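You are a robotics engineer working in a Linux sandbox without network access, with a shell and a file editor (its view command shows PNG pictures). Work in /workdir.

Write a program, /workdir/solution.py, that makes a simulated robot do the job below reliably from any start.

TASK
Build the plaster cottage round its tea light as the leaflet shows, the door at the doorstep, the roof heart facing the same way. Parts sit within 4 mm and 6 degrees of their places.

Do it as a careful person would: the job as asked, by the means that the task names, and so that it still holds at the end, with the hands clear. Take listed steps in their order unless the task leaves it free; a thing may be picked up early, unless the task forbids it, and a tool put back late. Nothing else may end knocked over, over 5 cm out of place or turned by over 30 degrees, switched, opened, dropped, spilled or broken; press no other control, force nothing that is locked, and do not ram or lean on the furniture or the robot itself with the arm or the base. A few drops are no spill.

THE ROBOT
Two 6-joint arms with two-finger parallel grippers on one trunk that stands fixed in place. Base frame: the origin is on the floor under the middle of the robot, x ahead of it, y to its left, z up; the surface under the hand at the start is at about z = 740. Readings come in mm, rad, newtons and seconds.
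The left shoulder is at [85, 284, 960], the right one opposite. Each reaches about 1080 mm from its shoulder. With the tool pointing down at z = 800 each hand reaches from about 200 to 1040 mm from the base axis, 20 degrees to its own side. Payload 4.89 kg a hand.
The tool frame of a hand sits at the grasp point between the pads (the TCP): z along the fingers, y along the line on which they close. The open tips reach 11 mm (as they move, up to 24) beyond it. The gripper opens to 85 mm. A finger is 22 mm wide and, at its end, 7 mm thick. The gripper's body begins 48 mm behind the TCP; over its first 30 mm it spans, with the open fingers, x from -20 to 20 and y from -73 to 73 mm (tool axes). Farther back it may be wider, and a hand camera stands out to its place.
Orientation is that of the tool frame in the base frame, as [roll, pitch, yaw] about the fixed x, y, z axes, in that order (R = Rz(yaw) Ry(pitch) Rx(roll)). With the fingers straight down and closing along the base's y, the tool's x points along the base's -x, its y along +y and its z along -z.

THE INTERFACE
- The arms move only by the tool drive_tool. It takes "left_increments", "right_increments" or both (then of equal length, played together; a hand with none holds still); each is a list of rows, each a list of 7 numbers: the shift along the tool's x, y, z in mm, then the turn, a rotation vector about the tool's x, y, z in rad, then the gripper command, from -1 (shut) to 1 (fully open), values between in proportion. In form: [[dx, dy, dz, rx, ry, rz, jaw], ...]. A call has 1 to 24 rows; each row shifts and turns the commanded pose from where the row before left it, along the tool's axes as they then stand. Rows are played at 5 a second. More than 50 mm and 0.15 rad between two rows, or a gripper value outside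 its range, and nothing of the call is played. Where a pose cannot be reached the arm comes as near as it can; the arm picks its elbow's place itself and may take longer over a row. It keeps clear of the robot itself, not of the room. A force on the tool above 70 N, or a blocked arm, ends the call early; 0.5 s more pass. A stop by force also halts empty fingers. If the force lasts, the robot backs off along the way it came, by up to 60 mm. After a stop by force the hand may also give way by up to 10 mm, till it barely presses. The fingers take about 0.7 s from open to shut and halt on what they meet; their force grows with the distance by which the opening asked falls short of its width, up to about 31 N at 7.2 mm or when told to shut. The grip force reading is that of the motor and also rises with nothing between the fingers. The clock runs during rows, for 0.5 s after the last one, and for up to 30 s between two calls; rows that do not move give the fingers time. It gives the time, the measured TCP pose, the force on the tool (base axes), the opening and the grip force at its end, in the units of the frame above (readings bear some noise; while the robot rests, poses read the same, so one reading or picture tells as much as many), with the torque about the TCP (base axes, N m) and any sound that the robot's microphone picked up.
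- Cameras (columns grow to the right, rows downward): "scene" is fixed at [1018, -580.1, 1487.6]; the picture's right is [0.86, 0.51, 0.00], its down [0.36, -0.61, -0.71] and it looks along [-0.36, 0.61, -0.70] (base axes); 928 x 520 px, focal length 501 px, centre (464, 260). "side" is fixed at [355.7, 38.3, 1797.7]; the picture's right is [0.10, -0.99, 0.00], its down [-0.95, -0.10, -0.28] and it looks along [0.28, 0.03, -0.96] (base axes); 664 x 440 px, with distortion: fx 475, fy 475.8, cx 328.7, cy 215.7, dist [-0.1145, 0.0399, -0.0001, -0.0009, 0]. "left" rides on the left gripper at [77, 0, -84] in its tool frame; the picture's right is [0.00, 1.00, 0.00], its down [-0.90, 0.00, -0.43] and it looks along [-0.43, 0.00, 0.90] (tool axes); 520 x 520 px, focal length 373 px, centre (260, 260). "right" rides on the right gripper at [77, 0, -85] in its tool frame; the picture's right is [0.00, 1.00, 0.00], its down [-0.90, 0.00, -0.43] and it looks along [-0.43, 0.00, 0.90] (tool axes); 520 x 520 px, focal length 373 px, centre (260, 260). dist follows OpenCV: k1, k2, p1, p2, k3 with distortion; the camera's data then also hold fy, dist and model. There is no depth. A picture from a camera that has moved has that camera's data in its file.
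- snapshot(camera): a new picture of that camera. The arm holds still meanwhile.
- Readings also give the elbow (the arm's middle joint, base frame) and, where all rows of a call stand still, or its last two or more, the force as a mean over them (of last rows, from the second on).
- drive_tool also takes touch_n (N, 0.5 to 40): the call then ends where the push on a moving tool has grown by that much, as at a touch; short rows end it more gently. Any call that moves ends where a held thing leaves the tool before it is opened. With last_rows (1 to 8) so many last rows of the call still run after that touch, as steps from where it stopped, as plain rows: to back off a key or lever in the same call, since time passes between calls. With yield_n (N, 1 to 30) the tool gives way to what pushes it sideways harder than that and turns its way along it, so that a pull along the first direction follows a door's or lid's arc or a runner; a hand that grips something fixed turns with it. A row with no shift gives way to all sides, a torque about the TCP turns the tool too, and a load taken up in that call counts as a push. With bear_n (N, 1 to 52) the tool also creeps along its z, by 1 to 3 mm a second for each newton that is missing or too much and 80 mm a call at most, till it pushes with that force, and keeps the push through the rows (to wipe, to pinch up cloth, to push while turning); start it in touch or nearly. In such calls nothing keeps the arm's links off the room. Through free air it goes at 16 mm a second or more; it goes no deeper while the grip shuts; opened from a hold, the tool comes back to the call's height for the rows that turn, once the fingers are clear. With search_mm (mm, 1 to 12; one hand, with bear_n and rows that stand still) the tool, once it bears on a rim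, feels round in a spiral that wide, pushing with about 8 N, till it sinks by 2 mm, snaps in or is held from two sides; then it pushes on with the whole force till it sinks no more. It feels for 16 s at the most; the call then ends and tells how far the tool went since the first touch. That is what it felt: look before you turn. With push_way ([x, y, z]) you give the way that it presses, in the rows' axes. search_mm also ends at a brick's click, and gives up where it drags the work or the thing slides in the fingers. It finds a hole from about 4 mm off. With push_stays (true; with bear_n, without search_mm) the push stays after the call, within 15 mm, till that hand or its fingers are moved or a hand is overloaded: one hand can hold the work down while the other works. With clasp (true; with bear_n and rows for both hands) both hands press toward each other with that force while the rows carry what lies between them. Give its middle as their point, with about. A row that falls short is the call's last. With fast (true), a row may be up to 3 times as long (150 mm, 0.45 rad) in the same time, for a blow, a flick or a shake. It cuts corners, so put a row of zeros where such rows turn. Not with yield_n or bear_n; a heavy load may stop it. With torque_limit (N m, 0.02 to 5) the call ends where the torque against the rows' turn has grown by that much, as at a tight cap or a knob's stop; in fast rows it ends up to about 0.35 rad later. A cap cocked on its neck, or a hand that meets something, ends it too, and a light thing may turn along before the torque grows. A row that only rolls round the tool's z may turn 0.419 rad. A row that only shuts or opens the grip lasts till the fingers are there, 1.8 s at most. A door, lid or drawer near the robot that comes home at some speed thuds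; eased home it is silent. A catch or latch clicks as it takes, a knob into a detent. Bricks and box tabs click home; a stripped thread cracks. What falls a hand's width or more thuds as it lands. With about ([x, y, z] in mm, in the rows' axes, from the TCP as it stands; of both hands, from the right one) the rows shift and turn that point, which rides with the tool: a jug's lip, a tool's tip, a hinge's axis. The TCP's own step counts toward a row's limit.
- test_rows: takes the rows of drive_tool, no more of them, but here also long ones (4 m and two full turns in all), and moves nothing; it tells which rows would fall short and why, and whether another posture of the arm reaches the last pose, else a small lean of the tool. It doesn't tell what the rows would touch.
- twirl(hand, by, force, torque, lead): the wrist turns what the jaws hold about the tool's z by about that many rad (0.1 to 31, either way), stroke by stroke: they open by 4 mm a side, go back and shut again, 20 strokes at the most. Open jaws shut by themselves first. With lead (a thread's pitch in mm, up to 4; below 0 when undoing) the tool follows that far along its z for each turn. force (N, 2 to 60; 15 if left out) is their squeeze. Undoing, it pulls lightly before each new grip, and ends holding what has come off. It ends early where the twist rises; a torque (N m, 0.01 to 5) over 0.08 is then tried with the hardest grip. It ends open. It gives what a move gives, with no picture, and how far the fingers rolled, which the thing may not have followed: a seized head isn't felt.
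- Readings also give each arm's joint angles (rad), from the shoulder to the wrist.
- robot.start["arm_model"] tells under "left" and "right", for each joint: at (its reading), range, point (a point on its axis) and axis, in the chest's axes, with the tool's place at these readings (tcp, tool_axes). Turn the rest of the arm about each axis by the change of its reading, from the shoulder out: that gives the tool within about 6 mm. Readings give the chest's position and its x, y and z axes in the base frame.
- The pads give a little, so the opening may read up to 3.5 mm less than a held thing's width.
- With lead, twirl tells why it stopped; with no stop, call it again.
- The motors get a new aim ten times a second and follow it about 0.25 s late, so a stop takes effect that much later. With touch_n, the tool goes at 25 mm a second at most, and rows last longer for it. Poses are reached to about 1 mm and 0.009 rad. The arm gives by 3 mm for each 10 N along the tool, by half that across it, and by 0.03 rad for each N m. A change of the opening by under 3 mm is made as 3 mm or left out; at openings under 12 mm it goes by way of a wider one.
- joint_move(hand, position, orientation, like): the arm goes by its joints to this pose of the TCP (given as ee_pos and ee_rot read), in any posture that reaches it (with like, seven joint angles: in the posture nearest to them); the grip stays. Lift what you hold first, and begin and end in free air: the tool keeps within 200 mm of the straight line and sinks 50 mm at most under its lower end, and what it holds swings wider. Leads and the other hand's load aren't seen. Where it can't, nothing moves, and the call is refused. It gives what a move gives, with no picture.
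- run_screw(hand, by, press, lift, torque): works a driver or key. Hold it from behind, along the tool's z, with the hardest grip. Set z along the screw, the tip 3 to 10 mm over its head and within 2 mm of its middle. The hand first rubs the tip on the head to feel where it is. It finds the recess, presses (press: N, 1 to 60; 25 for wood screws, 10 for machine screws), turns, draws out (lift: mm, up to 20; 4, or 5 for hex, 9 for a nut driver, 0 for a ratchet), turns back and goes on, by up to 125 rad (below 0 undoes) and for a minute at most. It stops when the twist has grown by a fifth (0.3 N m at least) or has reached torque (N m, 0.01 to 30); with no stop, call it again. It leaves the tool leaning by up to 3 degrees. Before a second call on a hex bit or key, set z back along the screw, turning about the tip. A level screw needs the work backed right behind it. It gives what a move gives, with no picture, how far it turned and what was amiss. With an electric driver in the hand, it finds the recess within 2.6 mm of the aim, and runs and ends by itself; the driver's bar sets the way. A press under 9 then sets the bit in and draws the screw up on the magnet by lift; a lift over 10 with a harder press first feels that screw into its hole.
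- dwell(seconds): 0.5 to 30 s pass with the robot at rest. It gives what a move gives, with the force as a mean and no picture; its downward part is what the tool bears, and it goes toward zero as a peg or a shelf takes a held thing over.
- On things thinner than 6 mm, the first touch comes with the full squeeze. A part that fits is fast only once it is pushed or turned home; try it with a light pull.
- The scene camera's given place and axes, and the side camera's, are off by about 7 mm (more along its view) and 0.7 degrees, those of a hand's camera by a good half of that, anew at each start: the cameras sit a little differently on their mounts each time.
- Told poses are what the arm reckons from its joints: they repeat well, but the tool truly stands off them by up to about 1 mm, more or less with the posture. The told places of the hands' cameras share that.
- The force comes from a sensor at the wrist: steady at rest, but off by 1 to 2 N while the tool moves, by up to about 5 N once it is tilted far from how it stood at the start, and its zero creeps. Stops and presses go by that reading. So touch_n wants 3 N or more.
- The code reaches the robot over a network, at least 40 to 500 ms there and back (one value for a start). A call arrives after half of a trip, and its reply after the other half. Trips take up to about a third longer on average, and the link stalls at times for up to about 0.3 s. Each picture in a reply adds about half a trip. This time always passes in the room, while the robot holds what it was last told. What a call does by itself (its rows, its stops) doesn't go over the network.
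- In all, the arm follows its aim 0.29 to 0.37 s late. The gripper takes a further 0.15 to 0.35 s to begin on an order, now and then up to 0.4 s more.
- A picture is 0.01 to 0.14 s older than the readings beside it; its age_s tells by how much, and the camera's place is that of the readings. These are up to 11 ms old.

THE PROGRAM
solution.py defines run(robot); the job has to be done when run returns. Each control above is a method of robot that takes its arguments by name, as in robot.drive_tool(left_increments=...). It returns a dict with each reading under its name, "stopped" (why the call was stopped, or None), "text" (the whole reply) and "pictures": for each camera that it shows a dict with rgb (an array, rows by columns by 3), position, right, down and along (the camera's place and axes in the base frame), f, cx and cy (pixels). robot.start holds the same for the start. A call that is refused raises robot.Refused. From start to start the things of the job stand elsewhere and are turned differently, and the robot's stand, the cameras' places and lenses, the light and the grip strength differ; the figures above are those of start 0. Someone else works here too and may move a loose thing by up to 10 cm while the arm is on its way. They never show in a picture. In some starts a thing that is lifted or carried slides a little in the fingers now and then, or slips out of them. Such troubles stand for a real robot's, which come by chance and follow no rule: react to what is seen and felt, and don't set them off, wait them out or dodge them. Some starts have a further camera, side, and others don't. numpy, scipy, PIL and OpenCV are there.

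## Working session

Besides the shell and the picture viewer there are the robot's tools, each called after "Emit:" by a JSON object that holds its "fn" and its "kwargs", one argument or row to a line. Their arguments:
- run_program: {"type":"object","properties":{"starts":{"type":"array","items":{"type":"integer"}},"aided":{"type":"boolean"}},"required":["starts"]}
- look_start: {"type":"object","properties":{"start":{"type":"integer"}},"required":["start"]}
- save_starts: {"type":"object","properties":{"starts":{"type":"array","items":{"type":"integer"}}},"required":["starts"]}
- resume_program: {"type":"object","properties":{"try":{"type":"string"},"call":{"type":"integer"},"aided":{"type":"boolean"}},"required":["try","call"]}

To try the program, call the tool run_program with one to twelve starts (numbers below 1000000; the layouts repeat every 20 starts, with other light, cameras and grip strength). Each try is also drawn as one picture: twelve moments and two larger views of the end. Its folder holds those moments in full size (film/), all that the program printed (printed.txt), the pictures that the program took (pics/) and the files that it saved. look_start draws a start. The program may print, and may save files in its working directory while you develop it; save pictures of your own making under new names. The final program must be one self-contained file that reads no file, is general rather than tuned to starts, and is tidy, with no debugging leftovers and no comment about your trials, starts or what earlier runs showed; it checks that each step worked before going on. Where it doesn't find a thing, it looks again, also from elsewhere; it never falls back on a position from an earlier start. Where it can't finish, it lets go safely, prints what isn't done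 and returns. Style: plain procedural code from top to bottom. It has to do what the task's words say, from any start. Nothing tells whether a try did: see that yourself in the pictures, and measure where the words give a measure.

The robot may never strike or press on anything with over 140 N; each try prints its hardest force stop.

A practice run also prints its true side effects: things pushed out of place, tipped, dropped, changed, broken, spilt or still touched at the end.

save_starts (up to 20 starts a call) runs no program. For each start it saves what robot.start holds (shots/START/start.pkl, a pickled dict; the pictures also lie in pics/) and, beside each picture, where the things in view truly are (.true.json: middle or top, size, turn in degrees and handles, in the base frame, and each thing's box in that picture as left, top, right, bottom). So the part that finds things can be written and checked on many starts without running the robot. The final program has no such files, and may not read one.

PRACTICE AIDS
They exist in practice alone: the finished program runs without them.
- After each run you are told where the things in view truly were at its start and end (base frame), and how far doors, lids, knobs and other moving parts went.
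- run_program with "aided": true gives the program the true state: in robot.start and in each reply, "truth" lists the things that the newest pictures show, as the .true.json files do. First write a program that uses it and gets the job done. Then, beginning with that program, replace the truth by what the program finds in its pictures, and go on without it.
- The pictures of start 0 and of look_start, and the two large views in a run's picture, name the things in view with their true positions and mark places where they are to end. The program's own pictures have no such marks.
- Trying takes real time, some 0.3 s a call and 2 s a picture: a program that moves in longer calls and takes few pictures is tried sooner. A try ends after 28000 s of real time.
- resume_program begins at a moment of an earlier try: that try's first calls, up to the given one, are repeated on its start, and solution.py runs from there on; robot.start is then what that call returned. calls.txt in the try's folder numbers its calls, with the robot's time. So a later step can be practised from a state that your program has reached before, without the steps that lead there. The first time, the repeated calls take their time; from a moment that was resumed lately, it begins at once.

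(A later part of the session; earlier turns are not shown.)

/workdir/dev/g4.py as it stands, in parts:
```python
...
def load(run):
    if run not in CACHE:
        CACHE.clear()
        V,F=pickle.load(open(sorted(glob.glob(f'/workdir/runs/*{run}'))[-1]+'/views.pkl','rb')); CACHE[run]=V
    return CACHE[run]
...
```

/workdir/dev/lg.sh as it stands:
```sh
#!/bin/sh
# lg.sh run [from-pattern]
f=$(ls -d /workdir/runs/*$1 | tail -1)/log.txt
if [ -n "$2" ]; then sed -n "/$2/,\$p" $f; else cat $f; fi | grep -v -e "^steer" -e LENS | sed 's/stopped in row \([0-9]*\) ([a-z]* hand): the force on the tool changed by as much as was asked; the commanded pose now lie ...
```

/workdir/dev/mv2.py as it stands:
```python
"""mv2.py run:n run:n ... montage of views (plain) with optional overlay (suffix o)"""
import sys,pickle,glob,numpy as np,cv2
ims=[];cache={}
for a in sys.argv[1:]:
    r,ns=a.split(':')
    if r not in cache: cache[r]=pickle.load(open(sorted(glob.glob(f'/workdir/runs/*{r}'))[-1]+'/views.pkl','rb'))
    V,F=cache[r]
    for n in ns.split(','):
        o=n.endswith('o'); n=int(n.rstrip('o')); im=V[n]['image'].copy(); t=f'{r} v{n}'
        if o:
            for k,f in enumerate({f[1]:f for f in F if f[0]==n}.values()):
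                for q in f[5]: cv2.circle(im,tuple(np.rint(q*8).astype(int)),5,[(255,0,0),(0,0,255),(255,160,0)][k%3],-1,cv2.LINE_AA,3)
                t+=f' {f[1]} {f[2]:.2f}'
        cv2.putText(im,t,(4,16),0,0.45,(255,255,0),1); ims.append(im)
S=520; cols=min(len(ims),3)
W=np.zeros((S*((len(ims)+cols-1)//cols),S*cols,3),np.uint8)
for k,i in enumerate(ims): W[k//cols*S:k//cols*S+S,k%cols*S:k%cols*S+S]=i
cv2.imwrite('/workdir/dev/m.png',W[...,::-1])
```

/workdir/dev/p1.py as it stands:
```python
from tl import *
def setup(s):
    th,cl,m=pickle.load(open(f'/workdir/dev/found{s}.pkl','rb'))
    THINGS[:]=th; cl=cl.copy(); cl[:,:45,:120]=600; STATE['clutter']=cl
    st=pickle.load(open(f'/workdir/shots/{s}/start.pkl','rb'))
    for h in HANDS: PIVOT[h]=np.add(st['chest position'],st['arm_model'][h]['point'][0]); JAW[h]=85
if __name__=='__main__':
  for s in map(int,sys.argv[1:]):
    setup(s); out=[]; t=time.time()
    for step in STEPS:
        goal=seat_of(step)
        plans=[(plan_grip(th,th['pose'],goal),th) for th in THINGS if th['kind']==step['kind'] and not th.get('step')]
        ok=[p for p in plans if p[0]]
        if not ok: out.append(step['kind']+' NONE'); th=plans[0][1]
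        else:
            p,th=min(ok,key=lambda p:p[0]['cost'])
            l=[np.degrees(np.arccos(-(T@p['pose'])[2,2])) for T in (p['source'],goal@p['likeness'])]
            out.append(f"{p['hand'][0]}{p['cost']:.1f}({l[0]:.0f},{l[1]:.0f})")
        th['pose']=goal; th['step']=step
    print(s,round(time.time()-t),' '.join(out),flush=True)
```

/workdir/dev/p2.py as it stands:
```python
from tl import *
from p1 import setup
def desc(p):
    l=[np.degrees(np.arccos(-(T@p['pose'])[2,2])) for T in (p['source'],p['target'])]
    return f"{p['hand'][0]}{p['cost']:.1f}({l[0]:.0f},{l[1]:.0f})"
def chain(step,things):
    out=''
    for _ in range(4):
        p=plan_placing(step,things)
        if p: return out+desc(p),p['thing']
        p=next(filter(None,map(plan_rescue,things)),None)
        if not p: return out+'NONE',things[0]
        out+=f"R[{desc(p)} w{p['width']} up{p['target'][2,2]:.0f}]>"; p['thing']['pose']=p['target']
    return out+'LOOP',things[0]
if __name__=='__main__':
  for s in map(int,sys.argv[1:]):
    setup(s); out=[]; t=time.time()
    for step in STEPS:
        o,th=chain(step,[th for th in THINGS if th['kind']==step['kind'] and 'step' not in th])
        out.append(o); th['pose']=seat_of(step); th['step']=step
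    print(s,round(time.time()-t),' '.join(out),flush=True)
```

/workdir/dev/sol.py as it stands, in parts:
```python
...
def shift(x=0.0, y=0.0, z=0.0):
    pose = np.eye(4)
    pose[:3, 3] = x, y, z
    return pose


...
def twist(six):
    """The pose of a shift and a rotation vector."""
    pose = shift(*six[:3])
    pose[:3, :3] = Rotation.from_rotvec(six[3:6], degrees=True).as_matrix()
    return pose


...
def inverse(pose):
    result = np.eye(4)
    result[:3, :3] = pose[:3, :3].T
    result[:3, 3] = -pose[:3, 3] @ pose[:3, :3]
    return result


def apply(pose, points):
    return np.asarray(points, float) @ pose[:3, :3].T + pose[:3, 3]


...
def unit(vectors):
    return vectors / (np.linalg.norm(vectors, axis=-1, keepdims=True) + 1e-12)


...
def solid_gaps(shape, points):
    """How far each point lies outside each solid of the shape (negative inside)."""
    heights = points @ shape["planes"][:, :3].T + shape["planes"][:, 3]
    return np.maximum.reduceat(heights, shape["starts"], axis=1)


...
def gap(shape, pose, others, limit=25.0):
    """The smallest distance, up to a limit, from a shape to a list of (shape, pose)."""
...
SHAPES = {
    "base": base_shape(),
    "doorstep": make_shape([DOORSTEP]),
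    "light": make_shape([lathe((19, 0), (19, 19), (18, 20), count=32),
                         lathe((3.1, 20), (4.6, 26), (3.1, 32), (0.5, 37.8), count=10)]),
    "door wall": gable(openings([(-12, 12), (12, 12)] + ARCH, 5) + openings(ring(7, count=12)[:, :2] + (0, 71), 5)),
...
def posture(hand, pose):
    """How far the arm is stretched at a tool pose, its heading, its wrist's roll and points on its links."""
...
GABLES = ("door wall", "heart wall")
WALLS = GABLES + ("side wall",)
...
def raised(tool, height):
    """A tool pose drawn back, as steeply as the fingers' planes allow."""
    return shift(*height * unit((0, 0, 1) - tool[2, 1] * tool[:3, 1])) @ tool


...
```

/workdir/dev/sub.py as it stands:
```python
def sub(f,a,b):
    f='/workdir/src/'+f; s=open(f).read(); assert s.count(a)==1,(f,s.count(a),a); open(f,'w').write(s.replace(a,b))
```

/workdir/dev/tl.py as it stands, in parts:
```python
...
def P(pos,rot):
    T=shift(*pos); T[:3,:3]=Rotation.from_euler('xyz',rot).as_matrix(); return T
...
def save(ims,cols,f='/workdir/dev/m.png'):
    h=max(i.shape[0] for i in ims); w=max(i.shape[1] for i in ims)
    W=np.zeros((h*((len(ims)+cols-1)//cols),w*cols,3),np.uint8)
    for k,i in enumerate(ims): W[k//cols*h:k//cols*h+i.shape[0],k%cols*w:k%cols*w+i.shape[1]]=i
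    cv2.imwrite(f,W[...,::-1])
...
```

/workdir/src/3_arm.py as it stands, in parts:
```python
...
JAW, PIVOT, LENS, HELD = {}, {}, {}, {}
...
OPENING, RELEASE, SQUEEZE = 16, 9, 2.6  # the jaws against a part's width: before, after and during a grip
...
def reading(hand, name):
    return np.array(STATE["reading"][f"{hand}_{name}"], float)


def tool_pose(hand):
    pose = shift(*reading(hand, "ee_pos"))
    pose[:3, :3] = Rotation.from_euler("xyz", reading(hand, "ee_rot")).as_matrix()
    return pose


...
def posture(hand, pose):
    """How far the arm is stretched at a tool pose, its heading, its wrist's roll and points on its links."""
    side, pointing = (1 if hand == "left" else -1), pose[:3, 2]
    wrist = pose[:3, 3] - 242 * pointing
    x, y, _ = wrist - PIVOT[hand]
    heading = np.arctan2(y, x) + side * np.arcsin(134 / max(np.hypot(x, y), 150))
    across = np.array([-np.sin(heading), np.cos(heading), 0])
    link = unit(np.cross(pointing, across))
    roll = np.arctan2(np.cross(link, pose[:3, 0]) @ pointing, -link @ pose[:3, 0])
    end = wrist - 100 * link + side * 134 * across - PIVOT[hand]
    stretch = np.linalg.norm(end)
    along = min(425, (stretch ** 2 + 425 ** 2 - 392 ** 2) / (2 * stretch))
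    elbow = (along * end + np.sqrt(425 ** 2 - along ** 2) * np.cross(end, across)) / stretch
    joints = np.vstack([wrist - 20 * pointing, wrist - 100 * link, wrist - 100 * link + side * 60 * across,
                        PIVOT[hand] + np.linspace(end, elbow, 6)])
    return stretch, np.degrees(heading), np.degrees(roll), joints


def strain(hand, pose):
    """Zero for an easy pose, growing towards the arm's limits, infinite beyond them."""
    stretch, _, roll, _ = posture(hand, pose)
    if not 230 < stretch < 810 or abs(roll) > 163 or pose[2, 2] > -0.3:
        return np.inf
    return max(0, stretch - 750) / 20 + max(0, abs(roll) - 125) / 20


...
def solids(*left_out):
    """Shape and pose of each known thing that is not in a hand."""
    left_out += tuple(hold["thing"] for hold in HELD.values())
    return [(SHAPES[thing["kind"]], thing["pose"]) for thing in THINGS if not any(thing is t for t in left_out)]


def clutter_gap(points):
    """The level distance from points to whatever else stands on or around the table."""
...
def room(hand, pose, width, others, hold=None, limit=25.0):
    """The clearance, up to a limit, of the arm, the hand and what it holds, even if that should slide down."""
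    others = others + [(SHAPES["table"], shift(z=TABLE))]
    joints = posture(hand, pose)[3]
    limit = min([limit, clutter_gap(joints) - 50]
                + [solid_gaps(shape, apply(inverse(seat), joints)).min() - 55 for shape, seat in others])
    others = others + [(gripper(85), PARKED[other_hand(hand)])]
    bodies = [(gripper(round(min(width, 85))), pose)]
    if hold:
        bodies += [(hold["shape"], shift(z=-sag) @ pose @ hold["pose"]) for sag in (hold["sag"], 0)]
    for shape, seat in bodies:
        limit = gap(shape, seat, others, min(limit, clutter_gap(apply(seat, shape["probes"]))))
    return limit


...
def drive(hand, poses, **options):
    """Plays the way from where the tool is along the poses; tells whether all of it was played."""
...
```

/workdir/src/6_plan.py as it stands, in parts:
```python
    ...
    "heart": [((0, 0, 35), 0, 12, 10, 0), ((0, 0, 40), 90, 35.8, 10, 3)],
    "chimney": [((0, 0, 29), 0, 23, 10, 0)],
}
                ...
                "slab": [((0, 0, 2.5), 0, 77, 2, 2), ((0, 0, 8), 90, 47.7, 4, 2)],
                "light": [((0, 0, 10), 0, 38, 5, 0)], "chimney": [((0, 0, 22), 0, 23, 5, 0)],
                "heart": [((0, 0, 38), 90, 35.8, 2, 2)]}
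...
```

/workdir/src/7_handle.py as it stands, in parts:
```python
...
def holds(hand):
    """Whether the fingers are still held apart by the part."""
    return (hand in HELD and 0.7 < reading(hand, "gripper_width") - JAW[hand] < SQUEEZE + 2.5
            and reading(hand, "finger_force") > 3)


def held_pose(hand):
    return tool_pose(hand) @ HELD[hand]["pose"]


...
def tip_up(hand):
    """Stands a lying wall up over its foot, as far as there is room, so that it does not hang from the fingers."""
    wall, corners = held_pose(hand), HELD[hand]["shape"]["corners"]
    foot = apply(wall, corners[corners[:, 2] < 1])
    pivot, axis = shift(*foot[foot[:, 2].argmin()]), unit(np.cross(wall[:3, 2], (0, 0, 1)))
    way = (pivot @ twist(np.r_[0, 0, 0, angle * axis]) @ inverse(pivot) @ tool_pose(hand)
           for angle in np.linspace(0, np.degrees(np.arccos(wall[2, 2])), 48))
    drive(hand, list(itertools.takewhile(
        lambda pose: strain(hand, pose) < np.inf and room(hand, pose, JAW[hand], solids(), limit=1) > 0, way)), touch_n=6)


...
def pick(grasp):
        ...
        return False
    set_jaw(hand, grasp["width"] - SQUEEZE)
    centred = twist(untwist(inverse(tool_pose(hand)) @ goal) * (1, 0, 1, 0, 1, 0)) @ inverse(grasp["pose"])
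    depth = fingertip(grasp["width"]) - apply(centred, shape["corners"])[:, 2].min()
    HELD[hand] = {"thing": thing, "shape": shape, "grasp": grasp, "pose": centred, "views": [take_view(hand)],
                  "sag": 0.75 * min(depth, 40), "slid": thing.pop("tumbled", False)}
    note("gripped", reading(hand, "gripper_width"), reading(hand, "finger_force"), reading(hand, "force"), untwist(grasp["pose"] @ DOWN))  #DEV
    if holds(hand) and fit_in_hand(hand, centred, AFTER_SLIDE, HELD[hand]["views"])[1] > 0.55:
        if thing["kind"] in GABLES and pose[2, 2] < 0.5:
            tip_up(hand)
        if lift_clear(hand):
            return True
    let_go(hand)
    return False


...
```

```bash
cd /workdir; python3 dev/st.py 026 700
```

```text
60  survey ds0.86/0.26|tl:.|dw:!SAB flat!!insert failed 7.7 [606! downF survey miss['door wall']ds0.84/0.3 found|dw:!rescue ('left', np.flo! survey miss['door wall']ds0.83/0.33 found|dw:!rescue ('left', np.flo! survey miss['door wall']ds0.86/0.32 found|dw:!rescue ('left', np.flo! survey miss['door wall']ds0.83/0.26 found|dw:!rescue ('left', np.flo!S[0,0,0] downT.|hw:.|fsw:..|ssw:..|frs:22S[1,0,-0].|srs:.|rb:.|rh:!SAB early!!insert failed 8.8 [ 97! downF survey miss['heart']ds0.87/0.25 found|rh:!rescue None! survey miss['heart']ds0.88/0.13 found|rh:!rescue None! survey miss['heart']ds0.9/0.21 found|rh:!rescue None! survey miss['heart']ds0.87/0.16 found|rh:!rescue None! survey miss['heart']ds0.86
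61  survey ds0.76/0.3|tl:.|dw:(7).|hw:!SAB early!!insert failed 7.5 [714! downF survey miss['heart wall']ds0.84/0.3 found|hw:!rescue None! survey miss['heart wall']ds0.9/0.28 found|hw:!rescue None! survey miss['heart wall']ds0.85/0.3 found|hw:!rescue None! survey miss['heart wall']ds0.87/0.29 found|hw:!rescue None! survey miss['heart wall']ds0.86/0.27 found|hw:!rescue None! t=1053.0
62  survey ds0.85/0.24|tl:.|dw:!SAB early!!insert failed 7.6 [749! downF survey ds0.87/0.2|dw:2S[-0,4,3].|hw:.|fsw:..|ssw:..|frs:!SAB early!!insert failed 19.6 [ 8! downF survey ds0.96/0.2|frs: survey ds0.98/0.16|frs:DROP!insert failed 19.6 [71! downF survey ds0.92/0.14|frs:22.|srs:2S[1,4,-1].|rb:.|rh:!SAB flat!!insert failed 8.8 [ 59! downF survey miss['heart']ds0.95/0.18 found|rh:!rescue ('right', np.fl!S[1,0,-0] downT.|c:. t=1660.6
63  survey ds0.84/0.18|tl:.|dw:.|hw:.|fsw:!SAB early!!insert failed 6.9 [599! downF survey miss['side wall']ds0.93/0.2 found|fsw:2S[-0,3,1]..|ssw:!rescue ('left', np.flo!S[0,-0,-0] downT2S[-0,3,1]..|frs: survey ds0.92/0.07|frs:.|srs:.|rb:!SAB early!!insert failed 25.3 [ 7! downF survey ds0.92/0.14|rb:.|rh:!SAB lift!!insert failed 8.7 [ 80! downF survey miss['heart']ds0.95/0.14 found|rh:!rescue ('right', np.fl!S[0,1,0] downT.|c: survey ds0.91/0.14|c: survey ds0.94/0.14|c: survey ds0.89/0.14|c: survey ds0.86/0.14|c: survey ds0.94/0.14|c: t=1961.5
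64  survey ds0.8/0.29|tl:.|dw:.!SAB tip!!doubt door wall 0.24 0!!inspect failed! survey ds0.56/0.28!doubt door wall 0.26 0! found|dw:S[0,0,-0]!insert failed 9.9 [694!S[-0,1,0] downF survey miss['door wall']ds0.63/0.29 found|dw:S[-0,0,0].|hw:.|fsw:..|ssw:!SAB over!!insert failed 6.8 [515! downF survey miss['side wall', 'slab']ds0.65/0.11 found found!doubt door wall 0.29 0! found|dw:S[-0,-0,0].S[-0,1,0].|ssw:!rescue None! survey miss['side wall']ds0.84/0.18 found|ssw:!rescue ('left', np.flo!S[-0,1,0] downT..|frs:2.|srs:.|rb:.|rh:.|c:. t=1768.9
65  survey ds0.9/0.33|tl:.|dw:(7)2S[-0,-0,1](7)S[-0,-0,1].|hw: survey ds0.9/0.33|hw:!SAB flat!!insert failed 8.1 [542! downF survey miss['heart wall']ds0.96/0.33 found|hw:!rescue ('left', np.flo!2S[1,0,-1] downT.|fsw:..|ssw:!SAB early!!insert failed 7.5 [618! downF survey miss['side wall']ds0.96/0.1 found|ssw:!rescue ('left', np.flo!S[-0,0,-0]2S[-1,1,1] downT..|frs:.|srs:22.|rb:.|rh:2S[0,1,-1].|c:. t=1751.4
66  survey ds0.71/0.24|tl: survey ds0.7/0.28|tl:!SAB early!!insert failed 35.6 [89! downF survey miss['light']ds0.7/0.26 found|tl:!rescue ('left', np.flo!!SOUND heard: crash cal! survey miss['side wall', 'light']ds0.69/0.27 found found|tl:!rescue ('left', np.flo!S[1,-0,0]2S[0,0,2] downT.|dw:.|hw:!SAB lift!!insert failed 7.6 [777! downF survey miss['heart wall', 'side wall']ds0.84/0.28 found!not found side wall 0.! found|hw:S[0,-0,0].|fsw:!rescue None! survey miss['side wall']ds0.89/0.14 found|fsw:!rescue None! survey miss['side wall']ds0.88/0.11!not found side wall 0.!!not found side wall 0.!!not found side wall 0.!|fsw:22..|ssw:!rescue None! survey miss['side wall']ds0.9/0.15!not found side wa
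68  survey ds0.8/0.28|tl:.|dw:!SAB lift!!insert failed 7.5 [667! downF survey ds0.82/0.34|dw:(7)2(7)2S[0,-1,0].|hw:.|fsw:!SAB lift!!insert failed 6.8 [602! downF survey ds0.86/0.17|fsw:..|ssw:..|frs:.|srs:!SAB lift!!insert failed 19.5 [ 8! downF survey ds0.85/0.18|srs:.|rb:.|rh:!SAB over!!SOUND heard: thud call!!insert failed 8.8 [652! downF survey miss['heart']ds0.78/0.19!not found heart 0.47! found|rh:!rescue ('right', np.fl!DROP survey miss['heart']ds0.8/0.17 found|rh:!rescue ('right', np.fl!S[-0,-0,0] downT2S[-0,-0,2].|c:. t=1720.2
```

```bash
cd /workdir; dev/lg.sh 026_start63 "===== chimney" | grep -v "^built\|^cottage\|^steer\|^stock" | head -8 | cut -c1-200; echo; dev/lg.sh 026_start66 "SAB early" | grep -v "^built\|^cottage\|^steer\|^stock" | head -16| cut -c1-200; echo; grep -n "^cottage" runs/026_start64/log.txt | awk '{gsub(/[\[\]]/," "); if ($3*$3+$4*$4>4) print}' | tr -s ' ' | head
```

```text
===== chimney 1352.2
v186 c589 pick chimney right 0.89 [ 0.03 -0.44 0. 0. 0. 0.03] 1.12
v187 c593 gripped 21.2 1.8 [0.5 0.3 0.4] [-0. 0. 43.38 0. -0. 0. ]
v188 c598 v189 c600 v190 c602 v191 c604 v192 c606 v193 c608 v194 c611 v195 c613 v196 c615 v197 c617 v198 c619 v199 c621 cottage 0.91 [ 0.25 0.04 -0.3 0. 0. -0.07] 740.94
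missing []
v200 c624 v201 c626 v202 c628 v203 c630 v204 c632 cottage 0.9 [ 0.18 0.15 -0.04 0. 0. -0.02] 740.9
doorstep 0.91 0.14
===== chimney 1463.3

!! SAB early
!! insert failed 35.6 [892.9 164.4 828.6]
set down False False [ 0.8 1.1 -0.3]
v46 c125 v47 c127 v48 c129 v49 c131 v50 c133 v51 c135 v52 c138 v53 c140 v54 c142 v55 c144 v56 c146 v57 c148 cottage 0.95 [-0.55 -0.07 0.26 0. 0. -0.05] 740.32
missing ['light']
v58 c151 v59 c153 v60 c155 v61 c157 v62 c159 cottage 0.96 [ 0.33 0.06 -0.03 0. 0. 0.06] 740.29
doorstep 0.7 0.26
astray light [896.97 163.6 814.15] 0.95 [912.66 159.62 759.41] [-0.63 0.78 -0.01]
v63 c162 v64 c164 v65 c166 v66 c168 v67 c170 found light 0.94 [912.76 159.46 759.4 ] [-0.64 0.77 -0.01]
===== tea light 455.2
!! rescue ('left', np.float64(8.061496747419305), array([ 12.3805107 , 0. , 27.3805107 , -166.29831585, -0. , 68.88301783]), array([0., 0., 1.]))
v68 c172 pick light left 0.91 [-0.01 0.07 0.21 0.04 0.01 -0. ] 8.06
!! SOUND heard: crash call 178
stopped left touch 2 [903.8 164.5 767.3] [0.8 2.4 3.5]
v69 c184 v70 c186 v71 c188 v72 c190 v73 c192 v74 c194 v75 c197 v76 c199 v77 c201 v78 c203 v79 c205 v80 c207 cottage 0.94 [-0.1 0.3 -0.39 0. 0. -0.02] 739.9
missing ['side wall', 'light']

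129:cottage 0.2 -2.25 4.88 -0.31 0. 0. 0.2 739.9
149:cottage 0.03 2.08 0.78 -0.24 0. 0. 1.4 739.97
```

```bash
cd /workdir; for f in runs/02*/log.txt; do awk '/^pick chimney/{p=1} p&&/^gripped/{printf "%s/%s ", $2,$3; p=0}' $f; done; echo; sed -n '170,182p' runs/026_start66/calls.txt | cut -c1-170; python3 - <<'E'
import pickle,numpy as np
V,F=pickle.load(open('runs/026_start66/views.pkl','rb'))
last=None
for v in V[40:85]:
    s=sorted((t['name'][8:],np.round(t['centre']).tolist(),t.get('tilt')) for t in v['truth'] or [] if 'wall' in t['name'] and 'rack' not in t['name'])
    new=[x for x in s if not last or x not in last]
    if new: print(v['n'],new)
    last=(last or [])+new
print(V[68]['tool'].round(2))
E
python3 dev/mv2.py 026_start63:186o,187o 026_start66:68o
```

```text
20.5/0.1 21.2/3.1 22.8/18.5 22.8/18.6 21.2/29.1 22.9/18.9 22.8/17.0 21.8/16.8 21.7/1.5 21.7/2.1 22.8/17.4 22.8/20.5 22.8/17.1 22.4/17.1 22.6/16.9 22.3/3.8 20.1/0.0 22.4/17.0 22.8/18.7 21.1/22.3 30.0/0.9 21.2/1.9 22.4/17.1 22.9/19.8 22.5/18.5 21.2/1.2 22.4/18.0 22.3/18.6 21.2/13.8 21.3/1.0 22.9/18.0 21.2/1.0 22.9/18.5 21.6/2.6 22.0/18.2 21.2/1.8 21.2/2.2 21.2/3.0 21.2/0.8 21.2/1.7 21.2/1.2 22.8/20.6 22.9/3.9 22.4/18.4 
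170 455.4 s snapshot
171 469.1 s drive_tool
172 469.3 s snapshot
173 471.0 s drive_tool
174 474.6 s drive_tool
175 475.8 s drive_tool
176 477.1 s drive_tool
177 478.3 s drive_tool
178 479.4 s drive_tool
179 482.2 s drive_tool
180 484.2 s drive_tool
181 489.9 s drive_tool
182 492.8 s drive_tool
40 [('door wall', [791.0, 330.0, 810.0], 0), ('heart wall', [775.0, 461.0, 810.0], 0), ('side wall', [705.0, 453.0, 780.0], 0), ('side wall', [722.0, 322.0, 780.0], 0)]
69 [('door wall', [791.0, 331.0, 810.0], 0), ('heart wall', [775.0, 462.0, 810.0], 0), ('side wall', [-7700.0, 3499.0, -59968.0], 2)]
[[ 3.400e-01 -7.600e-01  5.500e-01  8.957e+02]
 [-6.200e-01 -6.300e-01 -4.700e-01  1.569e+02]
 [ 7.000e-01 -1.800e-01 -6.900e-01  8.396e+02]
 [ 0.000e+00  0.000e+00  0.000e+00  1.000e+00]]
```

View /workdir/dev/m.png

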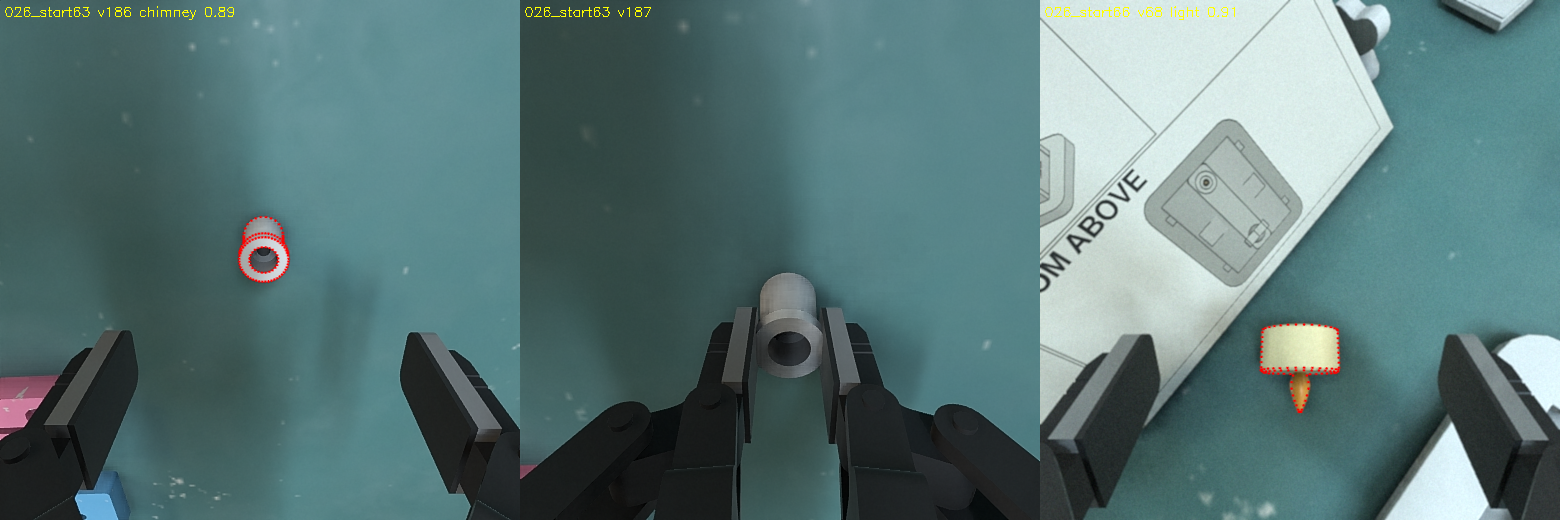

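```bash
cd /workdir/dev; cat ../runs/02[456]*/log.txt | awk '/^pick /{k=$2 " " $3} /^gripped/{print k, $2, ($3>8?"firm":"weak")}' | sed 's/ left//;s/ right//' | sort | uniq -c | awk '{$1=$1; printf "%s; ", $0}'; echo; cat > a1.py <<'E'
from g4 import *
from p2 import setup
setup(6)
V=load('026_start66'); T=V[68]['tool']; th=V[68]['things']
for dz in (70,30,10,0):
    G=raised(T,dz-70); s,h,r,J=posture('left',G)
    print(dz,round(s),round(h),round(r)); 
    for k,p,_ in th:
        if 'wall' in k: print('   ',k,p[:2,3],solid_gaps(SHAPES[k],apply(inverse(p),J)).min(1)[:6])
print(J)
d=pickle.load(open('/workdir/shots/6/start.pkl','rb')); m=d['arm_model']['left']; print({k:np.round(v,2).tolist() for k,v in m.items()})
E
python3 a1.py 2>&1 | tail -32
```

```text
3 beam 27.9 firm; 1 beam 28.0 firm; 12 beam 28.1 firm; 1 beam 28.1 weak; 1 chimney 21.2 firm; 8 chimney 21.2 weak; 1 chimney 21.3 weak; 1 chimney 21.6 weak; 1 chimney 22.0 firm; 1 chimney 22.3 firm; 3 chimney 22.4 firm; 1 chimney 22.5 firm; 1 chimney 22.8 firm; 3 chimney 22.9 firm; 1 chimney 22.9 weak; 3 door wall 0.0 firm; 1 door wall 1.6 weak; 7 door wall 10.0 firm; 1 door wall 10.0 weak; 6 door wall 10.1 firm; 1 door wall 10.1 weak; 1 door wall 2.8 weak; 1 door wall 4.3 weak; 1 door wall 5.1 weak; 2 door wall 5.9 weak; 1 door wall 6.0 firm; 16 door wall 9.9 firm; 1 door wall 9.9 weak; 4 heart 11.9 firm; 8 heart 12.0 firm; 1 heart 12.0 weak; 5 heart 12.1 firm; 1 heart 12.2 firm; 2 heart 35.9 firm; 1 heart 36.0 firm; 1 heart 36.1 firm; 7 heart wall 10.0 firm; 4 heart wall 10.1 firm; 1 heart wall 10.1 weak; 1 heart wall 5.2 firm; 1 heart wall 5.5 weak; 1 heart wall 5.6 firm; 1 heart wall 6.0 firm; 12 heart wall 9.9 firm; 3 heart wall 9.9 weak; 1 light 35.2 weak; 2 light 37.1 firm; 1 light 37.2 firm; 2 light 37.3 firm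; 1 light 37.5 firm; 1 light 37.6 firm; 1 light 37.7 firm; 1 light 37.8 weak; 12 light 38.0 firm; 1 light 38.0 weak; 4 light 38.1 firm; 1 light 38.1 weak; 1 light 38.2 firm; 10 side wall 10.0 firm; 8 side wall 10.1 firm; 1 side wall 78.3 firm; 1 side wall 78.4 firm; 1 side wall 78.5 firm; 1 side wall 78.5 weak; 23 side wall 9.9 firm; 3 side wall 9.9 weak; 1 slab 18.9 weak; 1 slab 19.2 weak; 1 slab 19.6 weak; 6 slab 21.9 firm; 19 slab 22.0 firm; 14 slab 22.1 firm; 2 slab 22.1 weak; 
    heart wall [774.51 462.03] [167.16 139.05 106.79  83.45 137.31 191.17]
    door wall [791.12 330.97] [ 87.13 102.34  93.93  83.75 137.43 191.3 ]
10 639 -1 136
    side wall [704.99 452.99] [149.08 132.92  73.5   72.24 129.83 187.41]
    side wall [721.38 322.02] [149.08  72.24  72.24  72.24 129.83 187.41]
    heart wall [774.51 462.03] [165.19 121.7   91.16  80.9  133.59 186.27]
    door wall [791.12 330.97] [ 85.15  99.34  91.13  81.01 133.71 186.41]
0 641 -1 136
    side wall [704.99 452.99] [139.26 132.06  72.62  62.46 120.58 178.69]
    side wall [721.38 322.02] [139.26  62.46  62.46  62.46 120.58 178.69]
    heart wall [774.51 462.03] [164.21 113.02  89.76  79.62 131.75 183.88]
    door wall [791.12 330.97] [ 80.21  97.85  89.74  79.74 131.88 184.02]
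[[ 760.53  287.67  951.26]
 [ 693.96  279.16  874.46]
 [ 694.62  339.16  874.46]
 [ 695.43  413.15  874.46]
 [ 642.81  413.73  932.58]
 [ 590.18  414.3   990.69]
 [ 537.56  414.88 1048.8 ]
 [ 484.94  415.45 1106.92]
 [ 432.32  416.03 1165.03]]
Traceback (most recent call last):
  File "/workdir/dev/a1.py", line 11, in <module>
    d=pickle.load(open('/workdir/shots/6/start.pkl','rb')); m=d['arm_model']['left']; print({k:np.round(v,2).tolist() for k,v in m.items()})
                                                                                               ~~~~~~~~^^^^^
numpy._core._exceptions._UFuncOutputCastingError: Cannot cast ufunc 'multiply' output from dtype('float64') to dtype('bool') with casting rule 'same_kind'
```

```bash
cd /workdir; cat > solution.py <<'E'
import numpy as np, cv2
def run(robot):
    s = robot.start
    for k in ("left_ee_pos","left_ee_rot","left_joint angles","left_elbow","left_force"): print(k, s.get(k))
    r = robot.dwell(seconds=0.5)
    for k in ("left_ee_pos","left_ee_rot","left_joint angles","left_elbow","left_force"): print(k, r.get(k))
    for c in ("scene","side","right"):
        try:
            p = robot.snapshot(camera=c)["pictures"][c]
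            cv2.imwrite(f"diag_{c}.png", np.asarray(p["rgb"])[..., ::-1])
            print(c, p["position"], p["right"], p["down"], p["along"], p["f"], p["cx"], p["cy"])
        except Exception as e: print(c, e)
E
python3 - <<'E'
import pickle,numpy as np
d=pickle.load(open('/workdir/shots/6/start.pkl','rb')); m=d['arm_model']['left']
for k,v in m.items():
    try: print(k,np.round(np.array(v,float),2).tolist())
    except Exception as e: print(k,v)
E
```

```text
at [-0.18, 0.3, 0.0, 1.41, 1.7, 1.57, -0.18]
range [[-2.97, 2.97], [-1.66, 1.95], [0.0, 0.0], [0.03, 2.86], [-1.15, 4.76], [-2.97, 2.97], [-3.05, 3.05]]
point [[60.0, 420.0, 0.0], [85.1, 284.3, 0.0], [85.1, 284.3, 0.0], [182.8, 435.6, 406.6], [565.0, 506.3, 355.8], [588.1, 381.5, 355.8], [686.4, 399.6, 255.8]]
axis [[0.0, 0.0, -1.0], [-0.18, 0.98, 0.0], [0.0, 0.0, 0.0], [-0.18, 0.98, 0.0], [0.18, -0.98, 0.0], [0.98, 0.18, 0.0], [-0.0, 0.0, 1.0]]
slides [0.0, 0.0, 0.0, 0.0, 0.0, 0.0, 0.0]
tcp [686.5, 399.6, 113.8]
tool_axes [[-1.0, 0.0, -0.0], [0.0, 1.0, -0.0], [0.0, -0.0, -1.0]]
```

Emit:
{"fn": "resume_program", "kwargs": {
  "try": "026_start66",
  "call": 177,
  "aided": true
}}

```text
start 66: the program ran to its end; ended at 481 s after 4 calls; force stops 0; side effects: ct side0 broken; picture: runs/027_start66/film.png
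truly, at the start (base frame, mm): cottage base middle [769.0, 147.0, 752.0], turned -90.0 degrees; battery tea light middle [902.0, 106.0, 759.0], turned -145.0 degrees; cottage heart wall middle [775.0, 461.0, 810.0], turned -83.0 degrees; cottage door wall middle [791.0, 330.0, 810.0], turned -83.0 degrees; cottage side wall middle [705.0, 453.0, 780.0], turned -83.0 degrees; cottage side wall middle [722.0, 322.0, 780.0], turned -83.0 degrees; cottage roof slab middle [800.0, -45.0, 754.0], turned -77.0 degrees; cottage roof slab middle [962.0, -154.0, 754.0], turned -9.0 degrees; cottage ridge beam middle [669.0, -148.0, 746.0], turned -171.0 degrees; cottage chimney middle [638.0, 101.0, 756.0], turned 103.0 degrees; cottage roof heart middle [1010.0, -23.0, 764.0], turned 178.0 degrees; wall rack middle [748.0, 392.0, 749.0], turned -83.0 degrees; pink mould half middle [719.0, -317.0, 750.0], turned -87.0 degrees
truly, at the end (base frame, mm): cottage base middle [769.0, 147.0, 752.0], turned -90.0 degrees; battery tea light middle [913.0, 159.0, 759.0], turned -141.0 degrees; cottage heart wall middle [775.0, 462.0, 810.0], turned -83.0 degrees; cottage door wall middle [791.0, 331.0, 810.0], turned -83.0 degrees; cottage side wall middle [706.0, 452.0, 781.0], turned -83.0 degrees; cottage side wall middle [722.0, 322.0, 780.0], turned -83.0 degrees; cottage roof slab middle [800.0, -45.0, 754.0], turned -77.0 degrees; cottage roof slab middle [962.0, -154.0, 754.0], turned -9.0 degrees; cottage ridge beam middle [669.0, -148.0, 746.0], turned -171.0 degrees; cottage chimney middle [638.0, 101.0, 756.0], turned 103.0 degrees; cottage roof heart middle [1010.0, -23.0, 764.0], turned 178.0 degrees; cottage leaflet middle [1059.0, 219.0, 873.0], turned -90.0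 degrees; wall rack middle [748.0, 392.0, 749.0], turned -83.0 degrees
left_ee_pos [906.6, 164.6, 774.4]
left_ee_rot [-2.869, -0.777, -1.067]
left_joint angles [0.014, 1.066, 0.0, 1.335, 3.091, 1.1, 2.374]
left_elbow [431.9, 407.9, 1166.0]
left_force [1.2, 3.0, 0.8]
left_ee_pos [906.6, 164.6, 774.4]
left_ee_rot [-2.869, -0.777, -1.067]
left_joint angles [0.014, 1.066, 0.0, 1.335, 3.091, 1.1, 2.374]
left_elbow [431.9, 407.9, 1166.0]
left_force [1.2, 2.7, 1.0]
scene [ 991.  -461.5 1565. ] [0.8591 0.5118 0.    ] [ 0.4003 -0.6718 -0.6233] [-0.319   0.5354 -0.782 ] 470.7 464.0 260.0
side [ 369.  -125.6 2117.8] [ 0.598  -0.8015  0.    ] [-0.7644 -0.5703 -0.3008] [ 0.2411  0.1799 -0.9537] 538.0 328.7 215.7
right [ 283.3 -401.  1184. ] [0.002  1.     0.0042] [ 0.9034 -0.0037  0.4288] [ 0.4288  0.0029 -0.9034] 373.2 260.0 260.0
```

```bash
cd /workdir/dev; cat > a2.py <<'E'
from tl import *
from p2 import setup
setup(6)
T=P([906.6,164.6,774.4],[-2.869,-0.777,-1.067]); J=posture('left',T)[3]; print(J[:5])
cams={'scene':([991.,-461.5,1565.],[0.8591,0.5118,0.],[0.4003,-0.6718,-0.6233],[-0.319,0.5354,-0.782],470.7,464,260),
'side':([369.,-125.6,2117.8],[0.598,-0.8015,0.],[-0.7644,-0.5703,-0.3008],[0.2411,0.1799,-0.9537],538.,328.7,215.7)}
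ims=[]
for c,(p,r,d,a,f,cx,cy) in cams.items():
    im=cv2.imread(f'/workdir/runs/027_start66/diag_{c}.png')[...,::-1]
    q=(J-p)@np.array([r,d,a]).T; px=q[:,:2]/q[:,2:]*f+(cx,cy); c0=px[1]; s=5
    w=cv2.warpAffine(im,np.array([[s,0,380-c0[0]*s],[0,s,380-c0[1]*s]]),(760,760),flags=cv2.INTER_CUBIC)
    for u,z in zip(px[:5],q[:,2]): cv2.circle(w,tuple(np.rint((u-c0)*s+380).astype(int)),int(55*f/z*s),(255,0,0),1)
    ims.append(w)
save(ims,2)
E
python3 a2.py
```

```text
[[759.42 285.48 954.31]
 [693.61 277.32 876.84]
 [694.44 337.32 876.84]
 [695.46 411.31 876.84]
 [642.66 412.04 934.78]]
```

View /workdir/dev/m.png

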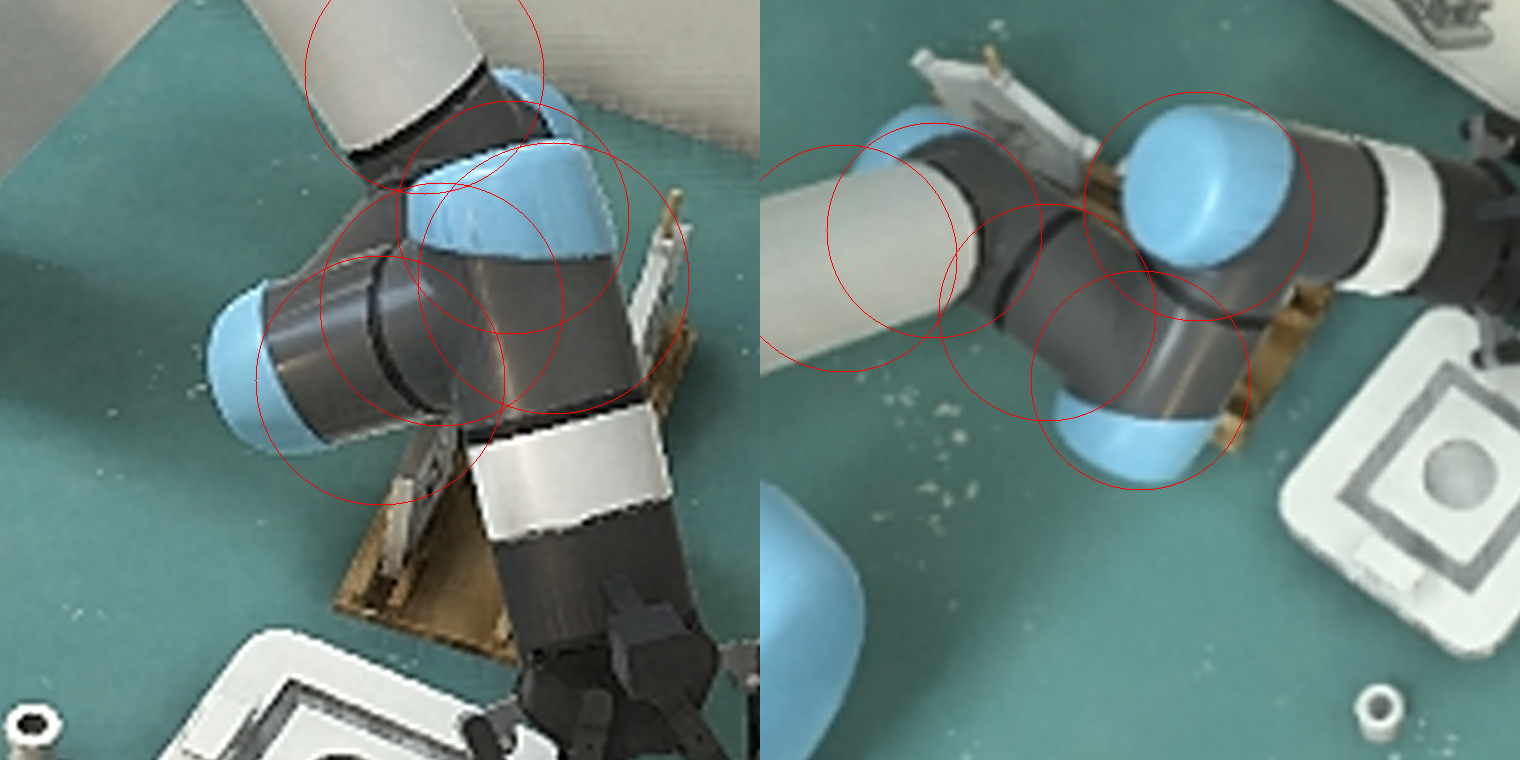

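```bash
cd /workdir; cat > dev/tr.py <<'E'
import pickle,numpy as np,sys,glob
V,F=pickle.load(open(sorted(glob.glob('/workdir/runs/*'+sys.argv[1]))[-1]+'/views.pkl','rb'))
seen=[]
for v in V:
    for t in v['truth'] or []:
        if any(k in t['name'] for k in sys.argv[2:]):
            c=np.array(t['centre'])
            last=[s for s in seen if s[0]==t['name']][-(2 if 'side' in t['name'] or 'slab' in t['name'] else 1):]
            if all(np.abs(c-s[1]).max()>2 for s in last): seen.append((t['name'],c)); print('v',v['n'],'c',v['call'],t['name'],c.round(),t.get('tilt'),t.get('turn',t.get('yaw')))
E
python3 dev/tr.py 026_start64 base; sed -n '118,150p' runs/026_start64/log.txt | grep -v "^steer" | tr -s ' ' | cut -c1-170
```

```text
v 0 c 5 cottage base [663.  58. 752.] 0 122.0
v 63 c 182 cottage base [668.  60. 797.] 19 122.0
v 65 c 188 cottage base [484. -17. 752.] 0 151.0
v 186 c 586 clamp base [ 644. -623.  774.] 0 -90.0
found door wall 0.91 [712.16 90.07 814.36] [0.21 0.13 0.97]
===== door wall 432.4
 view 61 left 450.1 call 174
pick door wall left 0.94 [-0.17 0.03 -0.01 -0. -0. -0.02] 1.22
 view 62 left 458.3 call 179
gripped 9.9 26.6 [-0.2 -0.3 0.4] [ 11.68 0. 85.62 -14.12 0. -179.45]
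 view 63 left 463.2 call 182
held 0.83 SLID [ 0.3 -0. 0.21 -0. -0.03 0. ] 9.9
cottage 0.2 [-2.25 4.88 -0.31 0. 0. 0.2 ] 739.9
!! insert failed 9.9 [694.8 91.8 898.7]
 view 64 left 464.5 call 184
held 0.87 SLID [-0.37 0.08 0.63 -0.06 0.26 0.05] 9.9
 view 65 left 470.8 call 188
held 0.88 SLID [-0.4 0.04 0.65 -0.18 0.26 0.11] 9.9
stopped left stopped in row 5 (left hand): the force on the tool changed by as much as was asked; the commanded pose now lies on the row's line, as far along as the tool 
set down False [-0.54 -0.18 20.39 -0.23 0.2 0.14] [ 0.2 -0.2 -0.1]
 view 66 right 495.1 call 198
 view 67 right 500.0 call 200
 view 68 right 504.8 call 202
 view 69 right 508.9 call 204
 view 70 right 512.9 call 206
 view 71 right 516.8 call 208
 view 72 left 526.1 call 211
 view 73 left 530.4 call 213
 view 74 left 535.0 call 215
 view 75 left 539.3 call 217
 view 76 left 543.9 call 219
 view 77 left 548.6 call 221
cottage 0.03 [ 2.08 0.78 -0.24 0. 0. 1.4 ] 739.97
cottage 0.91 [-0.34 -0.56 -0.1 0. 0. 0.65] 739.9
```

```bash
cd /workdir; dev/lg.sh 026_start60 "SAB flat" | grep "^found\|rescue\|pick door\|gripped" | head -16 | sed 's/np.float64//;s/array//g' | cut -c1-150; python3 dev/tr.py 026_start60 "door wall" | head; dev/lg.sh 026_start61 "SAB" | grep "found\|rescue" | head -2 | cut -c1-150
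```

```text
!! rescue ('left', (17.587963371333334), ([ -0. , -25.218035 , 120.3219749 , -94.83142542, 94.83142542, 48.31902466]), ([0., 0., 1.]))
v56 c156 pick door wall left 0.97 [-0. 0.03 0.36 0. -0. 0. ] 17.59
v57 c160 gripped 0.0 35.1 [-1.8 1.1 4.2] [ -0. -25.22 120.32 42.12 -42.12 82.67]
!! rescue ('left', (17.58927086447327), ([ -0. , -25.218035 , 120.3219749 , -94.83142542, 94.83142542, 48.31902466]), ([0., 0., 1.]))
v80 c215 pick door wall left 0.96 [ 0.04 0.01 0.19 0. -0.02 0. ] 17.59
v81 c219 gripped 0.0 34.6 [-2.6 1. 4.5] [ -0. -25.22 120.32 42.12 -42.12 82.67]
!! rescue ('left', (17.59162201359203), ([ 0. , 25.218035 , 120.3219749 , 94.83142542, 94.83142542, -48.31902466]), ([0., 0., 1.]))
v104 c274 pick door wall left 0.96 [-0.05 -0.01 0.08 -0. 0.04 0. ] 17.59
v105 c278 gripped 0.0 32.1 [-2.7 -0.1 2.1] [ 0. 25.22 120.32 -42.12 -42.12 -82.67]
!! rescue ('left', (15.520300318322615), ([ 0. , 22.0413708 , 124.0413708 , 100.83990753, 100.83990753, -41.76925733]), ([0., 0., 1.]))
v128 c333 pick door wall left 0.9 [ 0.18 -0. -0.19 0. -0.01 0. ] 15.52
v129 c337 gripped 6.0 43.3 [-3.4 0.3 2. ] [ 0. 22.04 124.04 -35.18 -35.18 -84.92]
v132 c358 pick door wall right 0.95 [ 0.72 0.95 0. 0. 0. -0.06] 0.8
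v133 c362 gripped 10.0 17.9 [-0.9 -0.8 0.3] [-11.68 0. 85.62 0. -9. 0. ]
v140 c387 gripped 10.0 26.9 [-1.2 0.5 0.8] [-11.68 0. 85.62 0. -9. 0. ]
v147 c419 gripped 10.0 25.8 [-1. -0.3 1.2] [-1.99 0. 66.59 0. -9. 0. ]
v 0 c 5 cottage door wall [787. 239. 810.] 0 -91.0
v 34 c 108 cottage door wall [571. 139. 750.] 85 -2.0
v 105 c 278 cottage door wall [607. 186. 745.] 90 -9.0
v 130 c 342 cottage door wall [ 617.  250. 1106.] 1 -9.0
v 131 c 347 cottage door wall [680.   7. 832.] 0 60.0
v 132 c 358 cottage door wall [681.   6. 802.] 0 60.0
v 134 c 365 cottage door wall [836. -22. 874.] 0 2.0
v 135 c 367 cottage door wall [835. -22. 826.] 0 2.0
v 136 c 373 cottage door wall [835. -22. 814.] 0 2.0
v59 c188 v60 c190 v61 c192 v62 c194 v63 c196 found heart wall 0.95 [643.91 307.66 763.01] [-0.83 -0.56 -0. ]
!! rescue None
```

```bash
cd /workdir/dev; cat > /tmp/e.py <<'E'
from sub import sub
sub('7_handle.py','''    return (hand in HELD and 0.7 < reading(hand, "gripper_width") - JAW[hand] < SQUEEZE + 2.5
            and reading(hand, "finger_force") > 3)''','''    return hand in HELD and 1.1 < reading(hand, "gripper_width") - JAW[hand] < SQUEEZE + 2.5''')
sub('6_plan.py','"chimney": [((0, 0, 29), 0, 23, 10, 0)],','"chimney": [((0, 0, 29), 0, 21.8, 10, 0)],')
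sub('6_plan.py','"chimney": [((0, 0, 22), 0, 23, 5, 0)],','"chimney": [((0, 0, 22), 0, 21.8, 5, 0)],')
sub('3_arm.py','''    joints = np.vstack([wrist - 20 * pointing, wrist - 100 * link, wrist - 100 * link + side * 60 * across,
                        PIVOT[hand] + np.linspace(end, elbow, 6)])''','''    joints = np.vstack([np.linspace(wrist - 20 * pointing, wrist - 112 * link, 3),
                        wrist - 100 * link + np.outer((55, 110, 165), side * across),
                        PIVOT[hand] + np.linspace(end, elbow, 7)])''')
sub('3_arm.py','clutter_gap(joints) - 50]','clutter_gap(joints) - 60]')
sub('3_arm.py','joints)).min() - 55 for','joints)).min() - 72 for')
sub('7_handle.py','''        if thing["kind"] in GABLES and pose[2, 2] < 0.5:''','''        if thing["kind"] in WALLS and -0.4 < pose[2, 2] < 0.997:''')
sub('7_handle.py','''    """Stands a lying wall up over its foot, as far as there is room, so that it does not hang from the fingers."""
    wall, corners = held_pose(hand), HELD[hand]["shape"]["corners"]
    foot = apply(wall, corners[corners[:, 2] < 1])
    pivot, axis = shift(*foot[foot[:, 2].argmin()]), unit(np.cross(wall[:3, 2], (0, 0, 1)))
    way = (pivot @ twist(np.r_[0, 0, 0, angle * axis]) @ inverse(pivot) @ tool_pose(hand)
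           for angle in np.linspace(0, np.degrees(np.arccos(wall[2, 2])), 48))
    drive(hand, list(itertools.takewhile(
        lambda pose: strain(hand, pose) < np.inf and room(hand, pose, JAW[hand], solids(), limit=1) > 0, way)), touch_n=6)
''','''    """Stands a leaning or lying wall up over its foot, as far as there is room, so that it lifts off freely."""
    wall, shape = held_pose(hand), HELD[hand]["shape"]
    foot = apply(wall, shape["corners"][shape["corners"][:, 2] < 1])
    pivot, axis = shift(*foot[foot[:, 2].argmin()]), unit(np.cross(wall[:3, 2], (0, 0, 1)))
    tilt, way = np.degrees(np.arccos(wall[2, 2])), []
    for angle in np.linspace(0, tilt, 6 + int(tilt / 2)):
        about = pivot @ twist(np.r_[0, 0, 0, angle * axis]) @ inverse(pivot)
        pose = about @ tool_pose(hand)
        if (strain(hand, pose) == np.inf or room(hand, pose, JAW[hand], solids(), limit=1) < 0
                or gap(shape, about @ wall, solids(), 1) < -2.5):
            break
        way.append(pose)
    drive(hand, way, touch_n=6)
''')
E
python3 - < /tmp/e.py; sh build.sh; python3 mv2.py 026_start61:59,61,63
```

```text
(no output)
```

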